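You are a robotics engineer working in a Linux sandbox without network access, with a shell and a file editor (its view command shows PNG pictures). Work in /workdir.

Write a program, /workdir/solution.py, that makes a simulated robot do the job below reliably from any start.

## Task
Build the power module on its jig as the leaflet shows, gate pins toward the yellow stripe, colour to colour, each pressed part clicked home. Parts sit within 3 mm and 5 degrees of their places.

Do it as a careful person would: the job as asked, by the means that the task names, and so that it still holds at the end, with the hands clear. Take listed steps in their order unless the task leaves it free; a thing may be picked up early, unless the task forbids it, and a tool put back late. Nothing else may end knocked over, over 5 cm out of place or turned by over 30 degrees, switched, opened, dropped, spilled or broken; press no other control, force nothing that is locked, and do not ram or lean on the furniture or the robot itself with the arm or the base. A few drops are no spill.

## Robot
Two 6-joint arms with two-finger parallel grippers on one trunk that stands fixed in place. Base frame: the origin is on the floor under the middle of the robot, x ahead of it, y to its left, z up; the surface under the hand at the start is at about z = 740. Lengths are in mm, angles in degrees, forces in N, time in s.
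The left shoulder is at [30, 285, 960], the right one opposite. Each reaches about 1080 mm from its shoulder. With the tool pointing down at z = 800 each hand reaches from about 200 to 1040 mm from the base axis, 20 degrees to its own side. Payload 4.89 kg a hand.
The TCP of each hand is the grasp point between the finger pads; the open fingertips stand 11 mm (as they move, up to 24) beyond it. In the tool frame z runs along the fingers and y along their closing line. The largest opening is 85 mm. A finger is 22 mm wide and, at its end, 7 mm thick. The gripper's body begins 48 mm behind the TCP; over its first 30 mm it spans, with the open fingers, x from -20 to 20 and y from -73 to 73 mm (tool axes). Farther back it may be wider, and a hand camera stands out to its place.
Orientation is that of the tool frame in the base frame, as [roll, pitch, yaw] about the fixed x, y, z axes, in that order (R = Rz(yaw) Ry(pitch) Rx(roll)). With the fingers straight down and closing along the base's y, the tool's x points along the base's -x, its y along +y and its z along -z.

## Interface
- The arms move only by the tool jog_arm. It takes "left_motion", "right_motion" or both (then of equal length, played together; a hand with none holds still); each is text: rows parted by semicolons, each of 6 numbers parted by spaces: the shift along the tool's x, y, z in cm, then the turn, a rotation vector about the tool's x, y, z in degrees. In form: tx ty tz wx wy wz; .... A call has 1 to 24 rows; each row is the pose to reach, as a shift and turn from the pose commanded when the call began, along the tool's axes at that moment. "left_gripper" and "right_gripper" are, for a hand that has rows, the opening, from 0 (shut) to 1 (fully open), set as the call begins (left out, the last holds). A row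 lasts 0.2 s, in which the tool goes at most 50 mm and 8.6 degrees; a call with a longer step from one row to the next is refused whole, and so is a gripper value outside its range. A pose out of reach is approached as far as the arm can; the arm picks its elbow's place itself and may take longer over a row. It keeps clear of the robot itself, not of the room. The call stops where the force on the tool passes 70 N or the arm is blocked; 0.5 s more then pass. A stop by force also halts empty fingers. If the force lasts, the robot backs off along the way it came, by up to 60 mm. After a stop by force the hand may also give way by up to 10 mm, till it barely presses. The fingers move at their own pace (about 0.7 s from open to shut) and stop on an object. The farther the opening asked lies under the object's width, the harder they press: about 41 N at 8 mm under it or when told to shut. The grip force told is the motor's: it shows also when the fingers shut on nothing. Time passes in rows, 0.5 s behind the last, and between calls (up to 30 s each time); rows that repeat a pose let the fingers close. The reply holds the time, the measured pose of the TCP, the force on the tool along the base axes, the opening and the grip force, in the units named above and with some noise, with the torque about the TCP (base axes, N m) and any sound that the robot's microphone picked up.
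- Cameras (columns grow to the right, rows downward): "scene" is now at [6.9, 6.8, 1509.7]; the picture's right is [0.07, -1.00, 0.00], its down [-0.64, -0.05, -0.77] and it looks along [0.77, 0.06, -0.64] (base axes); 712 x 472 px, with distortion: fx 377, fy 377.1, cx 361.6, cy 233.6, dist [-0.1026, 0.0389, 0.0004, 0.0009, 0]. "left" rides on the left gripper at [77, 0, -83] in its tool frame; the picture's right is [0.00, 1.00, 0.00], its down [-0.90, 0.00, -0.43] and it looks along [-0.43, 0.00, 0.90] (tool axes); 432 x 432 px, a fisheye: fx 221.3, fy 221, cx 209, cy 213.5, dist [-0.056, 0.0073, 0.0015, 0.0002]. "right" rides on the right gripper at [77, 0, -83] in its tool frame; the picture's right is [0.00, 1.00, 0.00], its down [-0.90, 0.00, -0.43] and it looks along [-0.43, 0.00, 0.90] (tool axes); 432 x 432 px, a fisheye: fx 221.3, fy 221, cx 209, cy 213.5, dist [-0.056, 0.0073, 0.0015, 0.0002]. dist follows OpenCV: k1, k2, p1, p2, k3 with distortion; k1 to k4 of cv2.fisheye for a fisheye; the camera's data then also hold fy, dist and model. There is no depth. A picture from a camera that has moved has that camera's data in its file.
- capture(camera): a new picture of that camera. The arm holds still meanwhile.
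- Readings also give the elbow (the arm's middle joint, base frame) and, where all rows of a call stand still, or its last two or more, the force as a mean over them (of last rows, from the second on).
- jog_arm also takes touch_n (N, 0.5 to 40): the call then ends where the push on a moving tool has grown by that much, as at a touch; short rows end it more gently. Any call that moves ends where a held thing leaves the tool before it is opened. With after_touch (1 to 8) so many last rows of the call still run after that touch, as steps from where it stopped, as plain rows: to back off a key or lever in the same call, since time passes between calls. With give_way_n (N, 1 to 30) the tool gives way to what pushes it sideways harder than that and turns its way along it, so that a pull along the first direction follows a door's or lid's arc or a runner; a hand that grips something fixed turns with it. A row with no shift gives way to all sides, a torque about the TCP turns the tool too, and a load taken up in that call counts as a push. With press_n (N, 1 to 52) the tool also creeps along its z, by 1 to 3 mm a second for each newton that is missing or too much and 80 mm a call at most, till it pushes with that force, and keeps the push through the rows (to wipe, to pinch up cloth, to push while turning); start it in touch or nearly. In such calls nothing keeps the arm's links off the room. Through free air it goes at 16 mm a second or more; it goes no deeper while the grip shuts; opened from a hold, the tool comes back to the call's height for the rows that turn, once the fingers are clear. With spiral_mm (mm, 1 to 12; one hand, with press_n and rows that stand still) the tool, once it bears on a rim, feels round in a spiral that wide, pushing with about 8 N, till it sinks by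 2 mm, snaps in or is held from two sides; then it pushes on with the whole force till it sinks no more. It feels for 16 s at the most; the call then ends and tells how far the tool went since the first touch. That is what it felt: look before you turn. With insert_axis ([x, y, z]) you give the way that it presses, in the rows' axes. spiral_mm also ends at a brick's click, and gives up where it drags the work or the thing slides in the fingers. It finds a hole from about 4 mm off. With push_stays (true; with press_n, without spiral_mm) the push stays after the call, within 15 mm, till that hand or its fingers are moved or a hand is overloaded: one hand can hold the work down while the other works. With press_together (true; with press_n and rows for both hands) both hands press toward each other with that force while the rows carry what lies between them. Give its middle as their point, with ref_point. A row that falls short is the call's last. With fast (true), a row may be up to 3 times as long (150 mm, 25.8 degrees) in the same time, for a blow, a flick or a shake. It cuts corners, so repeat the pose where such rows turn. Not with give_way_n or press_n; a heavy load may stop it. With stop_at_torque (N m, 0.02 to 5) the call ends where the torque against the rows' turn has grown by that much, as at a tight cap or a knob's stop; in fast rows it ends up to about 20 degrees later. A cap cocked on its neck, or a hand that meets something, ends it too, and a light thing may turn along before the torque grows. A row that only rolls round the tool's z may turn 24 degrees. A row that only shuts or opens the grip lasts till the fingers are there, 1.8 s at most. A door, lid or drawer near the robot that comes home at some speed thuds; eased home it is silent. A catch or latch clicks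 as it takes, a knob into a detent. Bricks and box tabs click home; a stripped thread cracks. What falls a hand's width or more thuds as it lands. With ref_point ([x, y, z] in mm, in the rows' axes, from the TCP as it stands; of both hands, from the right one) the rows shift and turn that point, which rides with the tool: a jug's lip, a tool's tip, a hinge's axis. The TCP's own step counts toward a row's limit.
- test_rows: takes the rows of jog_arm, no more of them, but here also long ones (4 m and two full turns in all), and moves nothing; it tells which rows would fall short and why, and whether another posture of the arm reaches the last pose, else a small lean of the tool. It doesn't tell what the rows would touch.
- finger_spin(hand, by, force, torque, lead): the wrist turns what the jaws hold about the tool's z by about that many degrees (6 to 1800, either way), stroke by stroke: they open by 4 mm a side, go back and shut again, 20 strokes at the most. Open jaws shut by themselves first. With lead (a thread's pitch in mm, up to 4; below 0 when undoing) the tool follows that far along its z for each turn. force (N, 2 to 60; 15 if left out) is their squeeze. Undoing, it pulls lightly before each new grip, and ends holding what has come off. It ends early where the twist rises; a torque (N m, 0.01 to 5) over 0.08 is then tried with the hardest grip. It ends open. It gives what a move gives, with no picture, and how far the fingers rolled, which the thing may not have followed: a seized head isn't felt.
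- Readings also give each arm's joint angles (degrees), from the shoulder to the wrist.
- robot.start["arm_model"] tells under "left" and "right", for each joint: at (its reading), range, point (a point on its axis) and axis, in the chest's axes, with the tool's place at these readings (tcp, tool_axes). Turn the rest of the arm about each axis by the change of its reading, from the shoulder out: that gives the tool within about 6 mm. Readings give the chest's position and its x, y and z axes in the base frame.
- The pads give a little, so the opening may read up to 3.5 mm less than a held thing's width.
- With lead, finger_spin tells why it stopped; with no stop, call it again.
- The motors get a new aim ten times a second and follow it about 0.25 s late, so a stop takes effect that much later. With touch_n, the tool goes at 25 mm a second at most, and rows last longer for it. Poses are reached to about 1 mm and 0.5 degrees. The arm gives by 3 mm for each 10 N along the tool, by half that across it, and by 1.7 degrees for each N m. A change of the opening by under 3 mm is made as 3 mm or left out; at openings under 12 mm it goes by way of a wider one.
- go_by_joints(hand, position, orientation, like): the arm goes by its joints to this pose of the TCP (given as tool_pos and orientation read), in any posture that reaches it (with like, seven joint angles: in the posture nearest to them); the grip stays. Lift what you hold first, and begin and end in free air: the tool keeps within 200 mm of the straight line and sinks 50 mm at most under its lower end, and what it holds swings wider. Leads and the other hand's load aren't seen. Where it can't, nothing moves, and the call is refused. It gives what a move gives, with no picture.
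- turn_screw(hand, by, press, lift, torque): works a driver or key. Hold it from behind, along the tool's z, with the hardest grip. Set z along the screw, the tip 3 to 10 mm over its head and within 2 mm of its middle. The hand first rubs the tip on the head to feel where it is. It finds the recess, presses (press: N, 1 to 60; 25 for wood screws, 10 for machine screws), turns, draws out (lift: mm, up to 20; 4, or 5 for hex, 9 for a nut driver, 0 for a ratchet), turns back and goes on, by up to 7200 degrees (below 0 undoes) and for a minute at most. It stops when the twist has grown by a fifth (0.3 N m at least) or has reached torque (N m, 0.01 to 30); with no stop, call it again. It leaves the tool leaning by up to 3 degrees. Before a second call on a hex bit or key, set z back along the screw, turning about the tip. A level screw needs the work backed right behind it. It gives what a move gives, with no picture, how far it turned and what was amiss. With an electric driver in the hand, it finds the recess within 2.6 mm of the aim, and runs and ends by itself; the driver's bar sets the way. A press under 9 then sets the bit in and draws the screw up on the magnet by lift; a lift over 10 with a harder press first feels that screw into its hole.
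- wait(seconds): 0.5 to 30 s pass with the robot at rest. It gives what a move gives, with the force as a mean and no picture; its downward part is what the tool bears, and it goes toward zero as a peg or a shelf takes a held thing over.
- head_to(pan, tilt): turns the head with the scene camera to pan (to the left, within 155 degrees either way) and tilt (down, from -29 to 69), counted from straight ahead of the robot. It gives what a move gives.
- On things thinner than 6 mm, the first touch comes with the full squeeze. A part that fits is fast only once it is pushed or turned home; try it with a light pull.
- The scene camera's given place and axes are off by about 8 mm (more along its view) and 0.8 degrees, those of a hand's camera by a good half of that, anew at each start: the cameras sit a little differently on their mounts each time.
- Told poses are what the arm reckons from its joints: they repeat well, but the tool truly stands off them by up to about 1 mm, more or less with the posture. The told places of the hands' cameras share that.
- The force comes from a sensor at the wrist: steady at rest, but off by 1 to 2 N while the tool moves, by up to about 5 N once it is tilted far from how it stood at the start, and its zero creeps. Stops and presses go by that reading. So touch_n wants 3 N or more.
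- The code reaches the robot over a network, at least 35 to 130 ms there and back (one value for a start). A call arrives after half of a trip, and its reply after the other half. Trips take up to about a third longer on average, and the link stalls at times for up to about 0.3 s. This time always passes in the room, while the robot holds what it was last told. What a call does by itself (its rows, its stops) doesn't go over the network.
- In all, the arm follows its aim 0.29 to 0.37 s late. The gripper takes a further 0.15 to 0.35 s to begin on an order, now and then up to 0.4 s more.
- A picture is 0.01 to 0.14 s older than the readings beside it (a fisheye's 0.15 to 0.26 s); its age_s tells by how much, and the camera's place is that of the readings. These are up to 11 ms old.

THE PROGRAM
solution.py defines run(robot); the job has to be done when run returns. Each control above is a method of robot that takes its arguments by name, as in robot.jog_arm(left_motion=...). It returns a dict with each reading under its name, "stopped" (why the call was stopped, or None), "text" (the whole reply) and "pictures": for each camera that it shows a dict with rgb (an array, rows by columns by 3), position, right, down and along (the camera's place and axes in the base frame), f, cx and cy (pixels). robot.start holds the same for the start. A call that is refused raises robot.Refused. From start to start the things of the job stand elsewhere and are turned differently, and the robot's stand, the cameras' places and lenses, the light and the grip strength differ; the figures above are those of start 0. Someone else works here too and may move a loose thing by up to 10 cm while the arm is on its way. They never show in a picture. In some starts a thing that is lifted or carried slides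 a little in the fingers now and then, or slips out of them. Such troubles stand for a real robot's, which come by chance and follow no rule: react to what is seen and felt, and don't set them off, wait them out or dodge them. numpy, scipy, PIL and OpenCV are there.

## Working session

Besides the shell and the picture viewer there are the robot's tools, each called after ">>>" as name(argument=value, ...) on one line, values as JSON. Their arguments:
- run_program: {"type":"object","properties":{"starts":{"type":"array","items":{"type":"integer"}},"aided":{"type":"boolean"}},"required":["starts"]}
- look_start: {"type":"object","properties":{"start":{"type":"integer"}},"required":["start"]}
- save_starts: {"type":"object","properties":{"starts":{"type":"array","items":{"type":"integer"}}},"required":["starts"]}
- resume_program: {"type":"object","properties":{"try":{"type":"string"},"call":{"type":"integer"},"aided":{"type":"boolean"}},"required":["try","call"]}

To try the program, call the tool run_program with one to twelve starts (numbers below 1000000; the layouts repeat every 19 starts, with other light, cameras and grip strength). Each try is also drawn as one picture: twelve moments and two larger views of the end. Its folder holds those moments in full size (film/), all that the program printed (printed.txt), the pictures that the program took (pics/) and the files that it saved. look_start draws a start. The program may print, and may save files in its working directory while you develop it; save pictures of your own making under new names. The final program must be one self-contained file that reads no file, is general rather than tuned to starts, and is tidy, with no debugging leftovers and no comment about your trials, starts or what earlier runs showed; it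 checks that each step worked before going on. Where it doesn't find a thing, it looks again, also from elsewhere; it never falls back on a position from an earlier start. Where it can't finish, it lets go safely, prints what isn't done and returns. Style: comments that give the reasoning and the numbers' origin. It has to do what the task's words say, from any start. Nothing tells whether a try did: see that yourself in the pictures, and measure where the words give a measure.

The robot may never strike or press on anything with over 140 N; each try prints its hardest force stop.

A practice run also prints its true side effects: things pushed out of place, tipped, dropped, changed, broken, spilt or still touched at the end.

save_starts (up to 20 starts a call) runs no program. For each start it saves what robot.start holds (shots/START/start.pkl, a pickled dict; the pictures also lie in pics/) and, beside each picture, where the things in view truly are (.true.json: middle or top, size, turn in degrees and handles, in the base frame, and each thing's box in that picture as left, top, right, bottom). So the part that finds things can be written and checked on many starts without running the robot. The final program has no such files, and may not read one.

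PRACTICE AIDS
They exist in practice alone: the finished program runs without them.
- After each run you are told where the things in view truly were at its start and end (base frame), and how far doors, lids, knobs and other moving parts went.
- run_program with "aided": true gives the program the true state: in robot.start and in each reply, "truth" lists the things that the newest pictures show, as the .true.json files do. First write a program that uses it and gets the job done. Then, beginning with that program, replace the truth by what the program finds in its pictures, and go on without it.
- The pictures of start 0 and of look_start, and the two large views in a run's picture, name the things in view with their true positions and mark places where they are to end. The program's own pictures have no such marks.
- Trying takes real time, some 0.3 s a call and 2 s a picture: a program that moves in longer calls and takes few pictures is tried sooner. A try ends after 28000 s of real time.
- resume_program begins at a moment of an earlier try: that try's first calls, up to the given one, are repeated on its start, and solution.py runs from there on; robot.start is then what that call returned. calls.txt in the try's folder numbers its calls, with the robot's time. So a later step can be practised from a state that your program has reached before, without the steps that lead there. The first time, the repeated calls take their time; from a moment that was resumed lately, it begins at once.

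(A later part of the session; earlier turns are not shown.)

```bash
cd /workdir; ls; cat dev/build.sh; wc -l src/*.py; ls runs 2>/dev/null | tail -5
```

```text
dev
pics
runs
shots
solution.py
src
start0
#!/bin/bash
# usage: dev/build.sh [main.py]  -> solution.py (with recorder, unless main is "final")
cd /workdir
python - "$@" <<'P'
import sys,glob
parts=[open(f).read().rstrip('\n') for f in sorted(glob.glob('src/*.py'))]
if sys.argv[1:]!=['final']:
    parts+=[open(f).read().rstrip('\n') for f in sys.argv[1:]]+[open('dev/recorder.py').read().rstrip('\n')]
else:
    import ast
    for k,text in enumerate(parts):
        gone={n for node in ast.walk(ast.parse(text)) if isinstance(node,ast.Expr) and isinstance(node.value,ast.Call) and getattr(node.value.func,'id','')=='dbg' for n in range(node.lineno,node.end_lineno+1)}
        parts[k]='\n'.join(l for n,l in enumerate(text.split('\n'),1) if n not in gone)
open('solution.py','w').write('\n\n\n'.join(parts)+'\n')
P
python -c "compile(open('/workdir/solution.py').read(),'s','exec')" && wc -l solution.py
    91 src/a_head.py
   239 src/b_parts.py
   444 src/c_vision.py
    62 src/d_room.py
   238 src/e_arm.py
    62 src/f_calibration.py
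   252 src/g_scene.py
   295 src/h_plan.py
   436 src/i_job.py
  2119 total
026_start47
026_start48
026_start49
026_start50
027_start44
```

```bash
cd /workdir; cat src/a_head.py src/b_parts.py
```

```text
"""Build the power module on its jig.

The hand cameras sweep the bench and are calibrated on the jig.  Every part is found by matching a small solid
model to the pictures, and is looked at again just before it is taken.  A part that lies on its side, or that no
hand can insert as it is, is first set down upright on a free spot of the bench.  Over its seat the module is
measured anew; the part is put in by feel, and pressed with the shut fingertips till it clicks and stands at its
height.  A part that has been moved or has slipped is searched for, and taken up from wherever it lies.

Lengths are in mm, angles in degrees, forces in N.  A pose is a 4 x 4 matrix.
"""
import contextlib
import functools
import itertools
import math

import cv2
import numpy as np
from scipy.optimize import least_squares
from scipy.spatial.transform import Rotation

BENCH_Z = 740.0                 # height of the bench top, from the robot's data
X, Y, Z = np.eye(3)


class Setback(Exception):
    """A step did not go as planned; the caller looks again and plans anew."""


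class DeadEnd(Exception):
    """The job cannot be finished."""


# ---------------------------------------------------------------------------------------------- poses

def unit(v):
    return v / np.maximum(np.linalg.norm(v, axis=-1, keepdims=True), 1e-12)


def pose(rotation=np.eye(3), position=(0, 0, 0)):
    result = np.eye(4)
    result[:3, :3], result[:3, 3] = rotation, position
    return result


def shift(x, y, z):
    return pose(position=(x, y, z))


def turn(axis, degrees=1.0):
    """The pose that turns about `axis` by its length times `degrees`."""
    return pose(cv2.Rodrigues(np.radians(degrees) * np.asarray(axis, float))[0])


def inverse(T):
    return pose(T[:3, :3].T, -T[:3, :3].T @ T[:3, 3])


def apply(T, points):
    return points @ T[:3, :3].T + T[:3, 3]


def rotation_vector(T):
    return Rotation.from_matrix(T[:3, :3]).as_rotvec(degrees=True)


def angle_between(A, B):
    return math.degrees(math.acos(np.clip((np.sum(A[:3, :3] * B[:3, :3]) - 1) / 2, -1, 1)))


def distance(A, B):
    return float(np.linalg.norm(A[:3, 3] - B[:3, 3]))


def nudged(T, change, pivot):
    """T shifted by change[:3] and turned by the rotation vector change[3:] about the point `pivot`."""
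    return shift(*(pivot + change[:3])) @ turn(change[3:]) @ shift(*-pivot) @ T


def raised(T, height):
    return shift(0, 0, height) @ T


def lean_of(T):
    """Angle between the vertical and the z line of a pose."""
    return math.degrees(math.acos(min(1.0, abs(T[2, 2]))))


def heading_of(T):
    """The direction on the bench of a pose's x, or of its z if the x stands upright."""
    line = T[:3, 0] if abs(T[2, 0]) < 0.7 else T[:3, 2]
    return math.degrees(math.atan2(line[1], line[0]))
# ---------------------------------------------------------------------------------------------- parts

# Colours as multiples of the bench's grey in the same picture, which cancels the light and the colour cast.
COLOURS = {name: np.array(rgb, np.float32) for name, rgb in {
    'bench': (1.0, 1.0, 1.0), 'black': (.55, .54, .55), 'hole': (.25, .25, .24), 'well': (.62, .60, .50),
    'cream': (1.95, 1.92, 1.62), 'silver': (1.85, 1.85, 1.85), 'jig': (.76, 1.07, 1.42),
    'yellow': (2.05, 1.70, .45), 'brass': (1.70, 1.30, .40), 'copper': (1.85, 1.02, .52),
    'orange': (2.10, 1.10, .45), 'green': (.58, 1.35, .68), 'red': (1.55, .45, .45), 'blue': (.48, .80, 1.65),
    'pink': (2.05, 1.27, 1.40), 'nickel': (1.98, 1.87, 1.69), 'finger': (.27, .26, .24),
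}.items()}


class Solid:
    """A convex prism along z.  A `mark` is only seen (a hole, a label); anything else is also in the way."""

    def __init__(self, outline, z0, z1, colour, mark=False):
        outline = np.array(outline, float)
        count = len(outline)
        self.colour, self.mark = colour, mark
        self.corners = np.array([(*xy, z) for z in (z0, z1) for xy in outline])
        sides = unit(np.cross(np.roll(self.corners[:count], -1, 0) - self.corners[:count], Z))
        self.normals = np.vstack([sides, Z, -Z])
        self.offsets = np.r_[np.sum(sides * self.corners[:count], 1), z1, -z0]
        self.low, self.high = self.corners.min(0), self.corners.max(0)
        self.edges = []             # (one end, other end, normals of the two faces, seen only as an outline)
        for i in range(count):
            j = (i + 1) % count
            self.edges.append((self.corners[count + i], self.corners[count + j], sides[i], Z, False))
            if z1 - z0 > 0.5:
                self.edges.append((self.corners[i], self.corners[j], sides[i], -Z, False))
                self.edges.append((self.corners[j], self.corners[count + j], sides[i], sides[j], count > 4))


def box(x, y, width, depth, z0, z1, colour, mark=False):
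    return Solid([(x + i * width / 2, y + j * depth / 2) for i, j in ((-1, -1), (1, -1), (1, 1), (-1, 1))],
                 z0, z1, colour, mark)


def rod(x, y, diameter, z0, z1, colour, mark=False):
    angles = np.radians(np.arange(0, 360, 22.5))
    return Solid(np.c_[x + diameter / 2 * np.cos(angles), y + diameter / 2 * np.sin(angles)], z0, z1, colour, mark)


def patch(x, y, width, depth, z, colour):
    return box(x, y, width, depth, z - 0.05, z + 0.05, colour, mark=True)


def spot(x, y, diameter, z, colour):
    return rod(x, y, diameter, z - 0.05, z + 0.05, colour, mark=True)


class Shape:
    """A set of solids, with points along their edges for fitting it to pictures."""

    def __init__(self, solids, spacing=2.5):
        self.solids = solids
        self.blocks = [solid for solid in solids if not solid.mark]     # what a finger has to keep clear of
        self.corners = np.vstack([s.corners for s in solids])
        self.low, self.high = self.corners.min(0).round(1), self.corners.max(0).round(1)
        self.middle = (self.low + self.high) / 2
        self.radius = float(np.linalg.norm(self.high - self.middle))
        rows = []
        for solid in solids:
            for a, b, normal_1, normal_2, outline in solid.edges:
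                count = max(1, round(np.linalg.norm(b - a) / spacing))
                rows += [(a + (b - a) * (i + 1) / (count + 1), unit(b - a), normal_1, normal_2, outline)
                         for i in range(count)]
        self.points, self.tangents, self.normals_1, self.normals_2, self.outline = map(np.array, zip(*rows))


class Grip:
    """Two opposite faces of a box: `axis` (0, 1 or 2) is the closing line, `low` and `high` are its corners.

    `offsets` are the places along the faces that the pads may take, `spin` turns the box about the part's z.
    A grip that is only `for_carrying` holds the part well enough to move it, but not to press it home.
    `spares` are the gaps that the open pads may leave on either side, the better one first.
    """

    def __init__(self, axis, low, high, offsets=range(-14, 15, 2), spin=0, for_carrying=False, spares=(4.5, 2.5)):
        low, high, R = np.array(low, float), np.array(high, float), turn(Z, spin)[:3, :3]
        self.line, self.middle, self.width = R[:, axis], R @ (low + high) / 2, high[axis] - low[axis]
        self.offsets, self.spin, self.for_carrying, self.spares = offsets, spin, for_carrying, spares
        spans = [np.arange(a + 0.5, b) - (a + b) / 2 if i != axis else [0] for i, (a, b) in enumerate(zip(low, high))]
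        self.face = np.array(list(itertools.product(*spans))) @ R.T         # a point for each square millimetre


def face_grip(length, width, height):
    """The flat faces of a plate that leans on something.  The fingers come wide open, and squeeze it upright."""
    return Grip(2, (-length / 2, -width / 2, 0), (length / 2, width / 2, height), (0,), for_carrying=True, spares=(22,))


# The ways a part can rest, as the turn from upright.
UPRIGHT, ON_FRONT, ON_END, UPSIDE_DOWN = np.eye(4), turn(X, 90), turn(Y, 90), turn(X, 180)
ANY_REST = (ON_FRONT, UPRIGHT, ON_END, UPSIDE_DOWN)
TIPPED = [turn(X, 55), turn(X, -55)]        # the flattest that a plate can be set down by its faces


class Kind(Shape):
    """A kind of part, modelled as it stands in the module: origin under its middle, x along the module."""

    def __init__(self, name, solids, colour, count=1, grips=(), rests=(UPRIGHT,), turns=(0,), risers=(0,),
                 spacing=2.5, shades=(), telltale=None, blocks=None):
        super().__init__(solids, spacing)
        self.blocks = blocks or self.blocks
        self.name, self.count, self.grips = name, count, grips
        self.large = self.radius > 50
        self.plate = self.large and len(rests) == 1     # too wide to turn over as it falls
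        self.colour = colour        # the colour by which it is spotted
        self.telltale = telltale    # a second colour that has to show, where the first could be a shadow
        self.rests = rests          # how it may be found lying
        self.turns = turns          # turns about its z that leave it the same
        self.shades = shades        # faint marks that tell its top from its bottom
        self.risers = risers        # heights above the bench at which it may be found: the stands are 12 mm high

    def resting(self, rest, x, y, yaw, height=0.0):
        """The pose of the part at rest with its middle over (x, y)."""
        middle, lowest = apply(rest, self.middle), apply(rest, self.corners)[:, 2].min()
        return shift(x, y, BENCH_Z + height) @ turn(Z, yaw) @ shift(-middle[0], -middle[1], -lowest) @ rest

    def settled(self, T):
        """The pose that the part comes to when it is let go on the bench: a tipped plate lies down flat."""
        return self.resting(UPRIGHT, *(apply(T, self.middle) - 13 * T[:3, 2])[:2], heading_of(T)) if self.plate else T


def cap_shades(width, depth, seam):
    """A cap is hollow below, which is 70 % darker, and has a seam near its top, which is 6 % darker.

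    Each mark is (normal, dark points, light points, least contrast).
    """
    hollow = np.outer(np.linspace(-5, 5, 9), X)
    shades = [(-Z, hollow, hollow + (depth / 2 - 1.5) * Y, 0.25)]
    for normal, along, half, span in ((Y, X, depth / 2, width / 2), (X, Y, width / 2, depth / 2)):
        for side in (-1, 1):
            line = side * half * normal + np.outer(np.linspace(2 - span, span - 2, 15), along) + seam * Z
            shades.append((side * normal, line, np.vstack([line - 1.4 * Z, line + 1.4 * Z]), 0.03))
    return shades


# All sizes below are measured in calibrated close-ups of the parts.
PITCH = 42.2                                                    # between the three bays
BAYS = (-PITCH, 0.0, PITCH)
POSTS = [(x, y) for x in (-88.0, 88.0) for y in (16.0, -16.0)]  # the jig's four pins
BAY_Y, HEADER_Y, TERMINAL_X, LUG_Y, LID_Y = 4.7, -22.9, 68.6, 10.2, 6.2
BED_Z, FRAME_Z, FLOOR_Z, FRAME_TOP, LID_TOP = 18.0, 21.0, 23.0, 39.0, 45.0     # heights over the bench
COVER_COLOURS = ('orange', 'green', 'yellow')                   # the lid's patches from left to right
HALF_TURN, ANY_TURN = (0, 180), (0, 90, 180, 270)

JIG = Kind('jig', [box(0, 0, 242, 110.2, 0, 10, 'jig'), box(0, 0, 193.6, 41.7, 10, BED_Z, 'silver'),
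                   patch(0, -47.9, 190, 12.4, 10.2, 'yellow')]
           + [rod(x, y, 5, BED_Z, 40, 'well') for x, y in POSTS], 'jig', spacing=8)
BASEPLATE = Kind('baseplate', [box(0, 0, 194, 52, 0, 5, 'nickel')] + [spot(x, y, 6, 5, 'hole') for x, y in POSTS],
                 'nickel', grips=[Grip(1, (-97, -26, 0), (97, 26, 5), (0, -10, 10, -20, 20)), face_grip(40, 52, 5)],
                 turns=HALF_TURN, risers=(12, 0), spacing=6)
FRAME = Kind('frame', [box(0, 0, 150, 59, 0, 18, 'cream'), box(0, 0, 201, 59, 0, 10, 'cream')]
             + [patch(x, BAY_Y, 39, 43, 18, 'well') for x in BAYS]
             + [patch(x, HEADER_Y, 18.8, 7.8, 18, 'well') for x in BAYS]
             + [patch(x, BAY_Y, 8.8, 18.8, 18, 'well') for x in (-TERMINAL_X, TERMINAL_X)]
             + [patch(-TERMINAL_X, -11.8, 9, 8, 18, 'red'), patch(TERMINAL_X, -11.8, 9, 8, 18, 'blue')]
             + [spot(x, y, 10.6, 10, 'hole') for x, y in POSTS],
             'cream', grips=[Grip(1, (-75, -29.5, 0), (75, 29.5, 18), (0, -20, 20)), face_grip(40, 59, 18)], spacing=6,
             blocks=[box(0, 27.85, 150, 3.3, 0, 18, 'cream'), box(0, -23.15, 150, 12.7, 0, 18, 'cream')]
             + [box(side * x, 0, width, 59, 0, height, 'cream') for side in (-1, 1)
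                for x, width, height in ((PITCH / 2, 3.2, 18), (68.35, 13.3, 18), (87.75, 25.5, 10))])
BUSHING = Kind('bushing', [rod(0, 0, 9.8, 0, 8, 'brass'), rod(0, 0, 13.8, 8, 18, 'brass')]
               + [spot(0, 0, 6, z, 'hole') for z in (0, 18)],
               'brass', count=4, grips=[Grip(0, (-6.9, -2, 8), (6.9, 2, 18), spin=spin) for spin in (0, 45, 90, 135)]
               + [Grip(2, (-4, -4, 0), (4, 4, 18), for_carrying=True)],
               rests=(ON_FRONT, UPRIGHT, UPSIDE_DOWN), turns=ANY_TURN, spacing=1.5)
SUBSTRATE = Kind('substrate', [box(0, 0, 38, 42, 0, 1.5, 'silver'), patch(0, 0, 34.6, 38.6, 1.6, 'copper'),
                               box(0, LUG_Y, 14, 2.5, 1.5, 37, 'copper')]
                 + [patch(x, y, w, d, 1.8, 'black') for x in (-8.5, 8.5) for y, w, d in ((-11, 10, 10), (0, 8, 5))],
                 'copper', count=3, spacing=3,
                 grips=[Grip(axis, (-7, LUG_Y - 1.25, 12), (7, LUG_Y + 1.25, 37), for_carrying=axis == 0)
                        for axis in (1, 0)])
TERMINALS = [Kind(colour + ' terminal', [box(0, 0, 8, 18, 0, 24, colour), box(0, 0, 2, 14, 24, 38, 'copper')],
                  colour, grips=[Grip(axis, (-4, -9, 0), (4, 9, 24)) for axis in (0, 1)],
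                  rests=(UPRIGHT, ON_END, ON_FRONT), turns=HALF_TURN, spacing=2)
             for colour in ('red', 'blue')]
HEADER = Kind('header', [box(0, 0, 18, 7, 0, 19, 'black')]
              + [box(x, 0, 1.6, 1.6, 19, 26, 'brass') for x in (-5.0, -1.67, 1.67, 5.0)],
              'black', count=3, grips=[Grip(axis, (-9, -3.5, 0), (9, 3.5, 19)) for axis in (0, 1)]
              + [Grip(2, (-6, -3.5, 0), (6, 3.5, 26), for_carrying=True)],
              rests=(ON_FRONT, UPRIGHT, ON_END), turns=HALF_TURN, spacing=2, telltale='brass')
LID = Kind('lid', [box(0, 0, 125.4, 47, 0, 6, 'black')]
           + [patch(x, 8.7, 16.8, 5.4, 6, 'hole') for x in BAYS]
           + [patch(x, -3.9, 22.4, 7.5, 6, colour) for x, colour in zip(BAYS, COVER_COLOURS)],
           'black', grips=[Grip(1, (-62, -23.5, 0), (62, 23.5, 6), (-PITCH / 2, PITCH / 2)), face_grip(80, 47, 6)],
           risers=(12, 0), spacing=4)
COVERS = [Kind(colour + ' cover', [box(0, 0, 22, 11, 0, 19, colour)], colour,
               grips=[Grip(axis, (-11, -5.5, 0), (11, 5.5, 19), for_carrying=axis == 2) for axis in (0, 1, 2)],
               rests=ANY_REST, turns=HALF_TURN, spacing=2, shades=cap_shades(22, 11, 16.3))
          for colour in COVER_COLOURS]
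BAR = Kind('shorting bar', [box(0, 0, 109, 11, 0, 12, 'pink')], 'pink',
           grips=[Grip(axis, (-54, -5.5, 0), (54, 5.5, 12), (0, -PITCH / 2, PITCH / 2), for_carrying=axis == 2)
                  for axis in (1, 2)],
           rests=ANY_REST, turns=HALF_TURN, spacing=4, shades=cap_shades(109, 11, 8.25))
KINDS = [FRAME, BASEPLATE, LID, BAR, SUBSTRATE, *COVERS, *TERMINALS, BUSHING, HEADER]     # the plainest to see first


class Body:
    """A shape somewhere in the room."""

    def __init__(self, shape, T):
        self.shape, self.T = shape, T
        self.rivals = []            # other poses that its picture allows
        self.surveyed = False       # whether it was measured from several sides
        self.askew = False          # whether it lies on anything but the bare bench

    @property
    def middle(self):
        return apply(self.T, self.shape.middle)

    @property
    def base(self):
        """The height of its lowest point over the bench."""
        return apply(self.T, self.shape.corners)[:, 2].min() - BENCH_Z

    @property
    def top(self):
        return apply(self.T, self.shape.corners)[:, 2].max() - BENCH_Z


def fingertip(opening):
    """How far the fingertips stand beyond the TCP: each swings on a 57 mm link, from 11 (open) to 24.2."""
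    return 24.2 - 57.15 + math.sqrt(57.15 ** 2 - (opening / 2 - 6) ** 2)


@functools.lru_cache(maxsize=None)
def hand_shapes(opening):
    """What a hand's camera sees of its own hand: the two pads, and generous boxes that hide the rest."""
    tip, half = fingertip(opening), opening / 2
    pads, rest = [], [box(0, 0, 50, 180, -90, -44, None)]
    for side in (-1, 1):
        pads.append(box(0, side * (half + 3.2), 22, 6.4, tip - 38, tip - 3.7, 'finger'))
        rest.append(box(0, side * (half + 10.5), 24, 8, tip - 38, tip - 10, None))
        rest.append(box(0, side * (half + 17), 42, 42, -60, tip - 32, None))
    return Shape(pads), Shape(rest, spacing=100)
```

```bash
cd /workdir; cat src/h_plan.py
```

```text
# ---------------------------------------------------------------------------------------------- planning

STEEPEST = 61.0                 # the hand leans no further than this: its wrist would meet the bench
LEAST_GAP = 1.0


class Seat:
    """A part's place in the module, in the jig's frame."""

    def __init__(self, kind, x, y, z, entry, slack, floor, top, clicks=0):
        self.kind, self.offset = kind, shift(x, y, z)
        self.entry = entry          # how far above its place the part can first touch the module
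        self.slack = slack          # a part that has sunk to this height is in
        self.floor = floor          # the fingertips stay above this height of the part
        self.top = np.array(top)    # the point of the part that the fingertips push on
        self.clicks = clicks        # how often it clicks as it goes home

    def holds(self, T, jig):
        """Whether a part at pose T sits in this place, though perhaps not yet pressed home."""
        offset = inverse(jig @ self.offset) @ T
        turned = 0 if self.kind is BUSHING else min(angle_between(offset, turn(Z, angle)) for angle in self.kind.turns)
        return np.hypot(*offset[:2, 3]) < 2.5 and -3 < offset[2, 3] < self.slack and offset[2, 2] > 0.98 and turned < 3


def floor_of(T, spare):
    """The bench as a plane in a part's own frame, `spare` higher: the normal, and the level along it."""
    return (*T[2, :3].round(3), round(BENCH_Z - T[2, 3] + spare, 1))


def ways_to_grasp(grip, sloping, askew):
    """Rows of: the turn about the closing line, its slope, and shifts along the faces, back, and toward one pad.

    A part that lies `askew` may be hemmed in, so that ways off the grid are drawn for it as well.
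    """
    slopes_ = (0, -6, 6, -12, 12, -18, 18) if sloping else (0,)
    grid = list(itertools.product(np.arange(-60, 61, 7.5), slopes_, grip.offsets, (0, 4), (0,)))
    random, span = np.random.default_rng(0), np.abs(grip.face).max() + 6
    drawn = random.uniform((-60, -55, -span, 0, -2), (60, 55, span, 12, 2), (6000 * askew, 5))
    return np.vstack([grid, drawn * random.choice((0, 0.4, 1), drawn.shape)])


@functools.lru_cache(maxsize=200)
def grasps(kind, grip, floors, steepest, askew=False):
    """Tool poses, in the part's frame, that take it by a grip and keep the fingertips above each floor.

    The closing line stays level.  Only for a plate, which has no other grip to offer when it lies far away,
    may it slope, and for a part that lies `askew` on the first floor.  Returns the poses and their merits, the best
    first: a grasp is the better, the more of the faces it holds, the nearer to their middle, and the less it leans.
    """
    normals, levels = np.array(floors)[:, :3], np.array(floors)[:, 3]
    if np.any(np.abs(normals @ grip.line) > ((0.85, 0.6) if askew else 0.1)):
        return np.zeros((0, 4, 4)), np.zeros(0)
    angle, slope, offset, back, aside = ways_to_grasp(grip, kind.large and min(steepest) > 45, askew).T
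    down = -unit(normals[0] - grip.line * (normals[0] @ grip.line))
    # The tool's axes as it takes the part, and as it sets it down, when the pads have squared the part.
    taking, setting = (np.c_[np.cross(grip.line, down), grip.line, down]
                       @ Rotation.from_euler('YX', np.c_[angle, tilt], degrees=True).as_matrix()
                       for tilt in (slope, 0 * slope))
    leans = np.degrees(np.arccos(np.clip(-np.c_[taking[..., 2] @ normals[0], setting[..., 2] @ normals[1]], -1, 1)))
    middles = grip.middle + offset[:, None] * taking[..., 0] + aside[:, None] * taking[..., 1]
    lag = grip.width / 2 * np.abs(np.sin(np.radians(slope)))        # one fingertip is behind the other
    u, v = setting[..., 2] @ grip.face.T, setting[..., 0] @ grip.face.T
    between = np.abs(v - offset[:, None]) <= 11
    deepest = np.min([(middles @ normal - level - np.abs(normal @ R)[:, :2] @ (11, grip.width / 2 + 12))
                      / np.maximum(-R[..., 2] @ normal, 0.1) for R, normal, level in zip((taking, setting), normals, levels)]
                     + [np.where(between, u, -99).max(1) + 4 + lag,
                        (setting[..., 2] @ (kind.corners - grip.middle).T).min(1) + 34 + 99 * kind.large], 0)
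    bite = (deepest - back - lag)[:, None] - u
    held = between & (bite > 0) & (bite < 37 - 2 * lag[:, None])
    share = held.sum(1) / min(len(grip.face), 130)
    off_middle = np.abs(offset if kind.large else np.sum(v * held, 1) / np.maximum(held.sum(1), 1))
    merits = 3 * np.minimum(share, 0.7) - 0.08 * off_middle ** 0.9 - 0.02 * np.abs(offset) - 0.1 * back \
        - np.sum(leans ** 2, 1) / 3000 - (0.05 if askew else 0.15) * np.abs(slope) - 0.3 * np.abs(aside)
    poses = np.tile(np.eye(4), (len(merits), 1, 1))
    poses[:, :3, :3] = taking
    poses[:, :3, 3] = middles + (deepest - back - fingertip(grip.width))[:, None] * taking[..., 2]
    # A small part that reaches less than 5 mm between the pads may be squeezed out at their tips.
    good = np.all(leans < steepest, 1) & (share > (0.5 if kind.large and not askew else 0.2)) \
        & (kind.large | askew | ((bite * held).max(1) > 5))
    if askew:       # pads that meet a part by two corners turn it the wrong way, unless friction holds it: 20 degrees
        good &= np.abs(slope) < 20 + np.degrees(np.arctan(held.sum(1) / 22 / grip.width))
        hand = Blocks(hand_rows(*[opening_for(grip, grip.spares[-1])] * 2))
        good[good] = gaps(*hand.placed(poses[good]), Blocks(block_rows([Body(kind, turn(Z, grip.spin))]))) > 0.4
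    order = np.flatnonzero(good)[np.argsort(merits[good].round(9), kind='stable')[::-1]]
    return (poses[order, None] @ np.array([turn(Z, 180), np.eye(4)])).reshape(-1, 4, 4), merits[order].repeat(2)


class Move:
    """One pick and place: `grasp` is the tool in the part's frame, `target` where the part is to go.

    Without a grip, the part is pushed there with the shut fingertips.
    """

    def __init__(self, hand, grip, spare, grasp, target, merit, final=False):
        self.hand, self.grip, self.grasp, self.target, self.merit, self.final = hand, grip, grasp, target, merit, final
        self.opening = opening_for(grip, spare) if grip else 0.0


def opening_for(grip, spare):
    """An opening that leaves `spare` on either side.  Under 12 mm the fingers would go by way of a wider one."""
    return max(14.0, grip.width + 2 * spare)


def centred(T, grip):
    """A held part's pose in the tool's frame, once the pads have drawn it to their middle and squared it."""
    line = T[:3, :3] @ grip.line
    axis, middle = np.cross(line * np.sign(line[1]), Y), apply(T, grip.middle)
    return nudged(T, np.r_[0, -middle[1], 0, unit(axis) * math.degrees(math.asin(np.linalg.norm(axis)))], middle)


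class Planner:
    """Finds the first of the fewest moves that bring a loose part into its seat.

    The last move takes the part from above, so that the push goes straight along the fingers.  The moves
    before it set the part down on a free spot: nearer, turned, upright, or within the other hand's reach.
    """

    def __init__(self, scene, hands, part, seat):
        self.scene, self.hands, self.part, self.kind, self.seat = scene, hands, part, part.shape, seat
        self.targets = [scene.module[0].T @ seat.offset @ turn(Z, angle) for angle in self.kind.turns]
        self.obstacles = scene.obstacles(without=part)
        self.occupied = scene.obstacles(without=part, also=scene.stands.values())
        self.known = {}

    def lies_askew(self, T):
        return self.part.askew and T is self.part.T

    def comfort(self, hand, poses, openings, load=None):
        """A merit for the room around each pose; minus infinity where the hand cannot go there and leave."""
        gap = hand.room(poses, self.obstacles, openings, load)[0]
        # A leaning hand needs more leeway: a small turn of the part swings its wrist a long way.
        leeway = np.minimum(hand.posture(poses)[1] - 10 * (1 + poses[:, 2, 2]), hand.posture(raised(poses, 55))[1] + 3)
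        merit = -1.2 / np.clip(gap, 1, 12) - 4 / np.clip(leeway, 5, 25)
        return np.where((gap > LEAST_GAP) & (leeway > 5), merit, -np.inf)

    def picks(self, hand, grip, T, poses, merits, count):
        """The best grasps that can be taken at pose T: (grasps, merits, spare room beside the pads)."""
        for miss in self.scene.misses:
            if distance(miss, T) < self.kind.radius + 40:
                merits = merits - 2 * (np.sum(((T @ poses)[:, :3, 1:3] * miss[:3, 1:3]).sum(1) ** 2, 1) > 1.95)
        for first, spare in itertools.product(range(0, len(poses), 1300), grip.spares):     # lots spare memory
            lot = slice(first, first + 1300)
            total = merits[lot] + self.comfort(hand, T @ poses[lot], (grip.width, opening_for(grip, spare)))
            best = [i for i in np.argsort(-total)[:count] if np.isfinite(total[i])]
            if best:
                return poses[lot][best], total[best] + 0.2 * spare, spare
        return poses[:0], merits[:0], 0

    def seatings(self, floor):
        """For each hand and grip, the grasps that fit at the seat.  The hand leans only if it has to."""
        if floor not in self.known:
            for steepest in (1, 16, 31):
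                self.known[floor] = found = []
                for hand, grip, target in itertools.product(self.hands, self.kind.grips, self.targets):
                    poses, merits = grasps(self.kind, grip, (floor, (0, 0, 1, self.seat.floor)), (steepest,) * 2)
                    if len(poses) and not grip.for_carrying:
                        merits = merits + self.comfort(hand, target @ poses, (grip.width, opening_for(grip, 2.5)))
                        # The camera should hang over the module, not beyond its end.
                        eyes = apply(inverse(self.scene.module[0].T), (target @ poses @ hand.mount)[:, :3, 3])
                        merits -= np.maximum(np.abs(eyes[:, 0]) - 90, 0) / 60
                        fits = np.isfinite(merits)
                        if fits.any():
                            found.append((hand, grip, target, poses[fits], merits[fits]))
                if found:
                    break
        return self.known[floor]

    def insertion(self, T):
        if T[2, 2] < 0.9 or self.lies_askew(T):
            return None
        moves = []
        for hand, grip, target, poses, merits in self.seatings(floor_of(T, 0.7)):
            poses, merits, spare = self.picks(hand, grip, T, poses, merits, 1)
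            moves += [Move(hand, grip, spare, grasp, target, merit, True) for grasp, merit in zip(poses, merits)]
        return max(moves, key=lambda move: move.merit, default=None)

    def spots(self):
        """Free places on the bench, roomy ones near the way from the part to the module first."""
        points = np.array([(x, y, BENCH_Z) for x in range(640, 941, 12) for y in range(-520, 621, 12)])
        free = np.linalg.norm(self.occupied.outside(points), axis=-1).min(1)
        edge = np.array([self.scene.inside(point) for point in points])
        way = sum(np.linalg.norm(points - end, axis=1) for end in (self.part.middle, self.targets[0][:3, 3]))
        merit = np.minimum(free, self.kind.radius + 45) + np.minimum(edge, 90) / 3 - way / 20 \
            - np.maximum(points[:, 0] - 760, 0) / 8
        merit[(free < min(self.kind.radius, 30) + 8) | (edge < 45)] = -np.inf
        chosen = []
        while len(chosen) < 12 and np.isfinite(merit.max()):
            chosen.append(points[merit.argmax()])
            merit[np.linalg.norm(points - chosen[-1], axis=1) < 55] = -np.inf
        return chosen

    def transfers(self, T, spot, rest):
        """The best move from pose T to each of a dozen ways of resting on a spot."""
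        targets = np.array([self.kind.resting(rest, *spot[:2], yaw) for yaw in range(0, 360, 30)])
        free = np.array([self.scene.fits(Body(self.kind, self.kind.settled(end)), self.occupied) for end in targets])
        # A plate is too thin for the fingertips, and a bushing on its head leaves them too little room: where
        # they can be gripped deeply they are, and are let go some millimetres over the bench.
        fall = 7 * (self.kind is BUSHING and T[2, 2] < -0.9)
        if self.kind.plate and rest[2, 2] > 0.9:
            fall = 20 if self.lies_askew(T) else 9 * (T[2, 3] > BENCH_Z + 8)
        best = {}
        for hand, grip in itertools.product(self.hands, self.kind.grips):
            key = (hand, grip, T.tobytes(), rest.tobytes())
                floors = (floor_of(T, 0.7), floor_of(targets[0], 1.2 - fall))
                self.known[key] = self.picks(
                    hand, grip, T, *grasps(self.kind, grip, floors, (STEEPEST,) * 2, self.lies_askew(T)), 40)
            poses, merits, spare = self.known[key]
            if len(poses) and free.any():
                squared = np.array([inverse(centred(inverse(grasp), grip)) for grasp in poses])
                placed = raised(targets[free][:, None] @ squared, fall).reshape(-1, 4, 4)
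                total = merits + self.comfort(hand, placed, (grip.width, opening_for(grip, 3))).reshape(-1, len(poses))
                total -= hand.effort(placed, T @ poses[0]).reshape(total.shape) / 500 + 0.5 * grip.for_carrying
                for index, row in zip(np.flatnonzero(free), total):
                    if np.isfinite(row.max()) and (index not in best or row.max() > best[index].merit):
                        best[index] = Move(hand, grip, spare, poses[row.argmax()], targets[index], row.max())
        return list(best.values())

    def can_right(self, rest):
        """Whether one move is enough to stand the part up from this way of resting."""
        floors = tuple(floor_of(self.kind.resting(way, 0, 0, 0), spare) for way, spare in ((rest, 0.7), (UPRIGHT, 1.2)))
        return any(len(grasps(self.kind, grip, floors, (STEEPEST,) * 2)[0]) for grip in self.kind.grips)

    def next_rests(self, T, stops):
        """The ways in which the part may be set down next, if it is to be upright after that many `stops`."""
        if stops == 1:
            return [UPRIGHT] + TIPPED * (self.kind.plate and self.lies_askew(T))
        lying = pose(turn(Z, -heading_of(T))[:3, :3] @ T[:3, :3])
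        if self.can_right(lying) and not self.lies_askew(T):
            return [lying]
        return [rest for rest in self.kind.rests if self.can_right(rest) or (stops > 2 and self.lies_askew(T))]

    def first_move(self, T, stops, spots=None):
        """The best first move from pose T if the part is set down `stops` times, with the merit of the whole way."""
        key = (T.tobytes(), stops)
        if key not in self.known and len(self.known) < 1500:       # a hopeless search must come to an end
            self.known[key] = self.insertion(T) if stops == 0 else None
            for spot, rest in itertools.product(spots or self.spots, self.next_rests(T, stops)) if stops else []:
                moves = []
                for move in self.transfers(T, spot, rest):
                    after = self.first_move(self.kind.settled(move.target), stops - 1, [spot] + self.spots[:4])
                    if after:
                        move.merit += after.merit - 0.3 * (after.hand is not move.hand)
                        moves.append(move)
                if moves:
                    self.known[key] = max(moves, key=lambda move: move.merit)
                    break
        return self.known.get(key)

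    def push(self):
        """A move that slides the part out into the open, or nearer, where no grasp can take it as it lies."""
        part, own, slides = self.part, Blocks(block_rows([self.part])), []
        random = np.random.default_rng(len(self.scene.misses))      # a push that did no good is not simply repeated
        for heading in range(0, 360, 15):
            steps = np.outer(np.arange(4, 61, 4), apply(turn(Z, heading), X))
            gap = gaps(*own.placed(np.array([shift(*step + 2 * Z) for step in steps])), self.obstacles)
            for step in steps[np.minimum.accumulate(gap) > 0][1:]:
                end = part.middle + step
                if self.scene.inside(end) > min(40, self.scene.inside(part.middle)) and end[0] < max(920, part.middle[0]):
                    gain = self.elbow_room(end) - max(0, end[0] - 850) / 3 + random.normal(0, 1.5)
                    slides += [(gain, step, False), (gain - 25, step, True)]        # dragging is less sure to work
        for _, step, drag in sorted(slides, key=lambda slide: -slide[0]):
            moves = [move for hand in self.hands for move in self.pushes(hand, step, own, drag)]
            if moves:
                return max(moves, key=lambda move: move.merit)
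        return None

    def pushes(self, hand, step, own, drag):
        """The ways to move the part by `step` with shut fingertips: from 2.5 mm behind it, or dragging it by its top."""
        part, way = self.part, unit(step)
        tip = np.array([(x, y, fingertip(0)) for x in (-11, 11) for y in (-7.3, 7.3)])
        if drag:
            backs, heights = (0, -4, -8), [part.top - 1.5]
        else:
            backs, step = np.arange(0, self.kind.radius + 30, 1.5), step + 5 * way
            ledges = self.scene.ledges(np.r_[(part.middle - (self.kind.radius + 3) * way)[:2], BENCH_Z + part.top], 9)
            heights = [part.base + 1.5] + [ledge + 1.1 for ledge in ledges if part.base + 2 < ledge < part.top - 1.8]
        heading = math.degrees(math.atan2(way[1], way[0]))
        for (lean, bearing), yaw in itertools.product([(0, 0), *itertools.product((15, 30), (0, -35, 35))], ANY_TURN):
            T = hand.toward_shoulder(part.middle, lean, bearing) @ turn(Z, heading + yaw) @ POINTING_DOWN
            corners = apply(T, tip)
            for height in heights:
                low = shift(*part.middle[:2] - corners.mean(0)[:2], BENCH_Z + height - corners[:, 2].min()) @ T
                starts = np.array([shift(*-back * way) @ low for back in backs])
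                for start in starts if drag else starts[hand.room(starts, own, (0,))[0] > 2.5][:1]:
                    way_through = np.array([shift(*share * step) @ start for share in np.linspace(0, 1, 6)])
                    merit = self.comfort(hand, way_through, (0,)).min() - lean / 40 - (height - part.base) / 20
                    if np.isfinite(merit):
                        yield Move(hand, None, 0, inverse(part.T) @ start, shift(*step) @ part.T, merit)

    def elbow_room(self, point):
        """The distance from a point to the nearest thing that is not below it, up to 60 mm."""
        outside = np.einsum('fij,fj->fi', self.obstacles.axes, self.obstacles.outside(point))
        return np.linalg.norm(outside[outside[:, 2] < 2], axis=1).min(initial=60)
```

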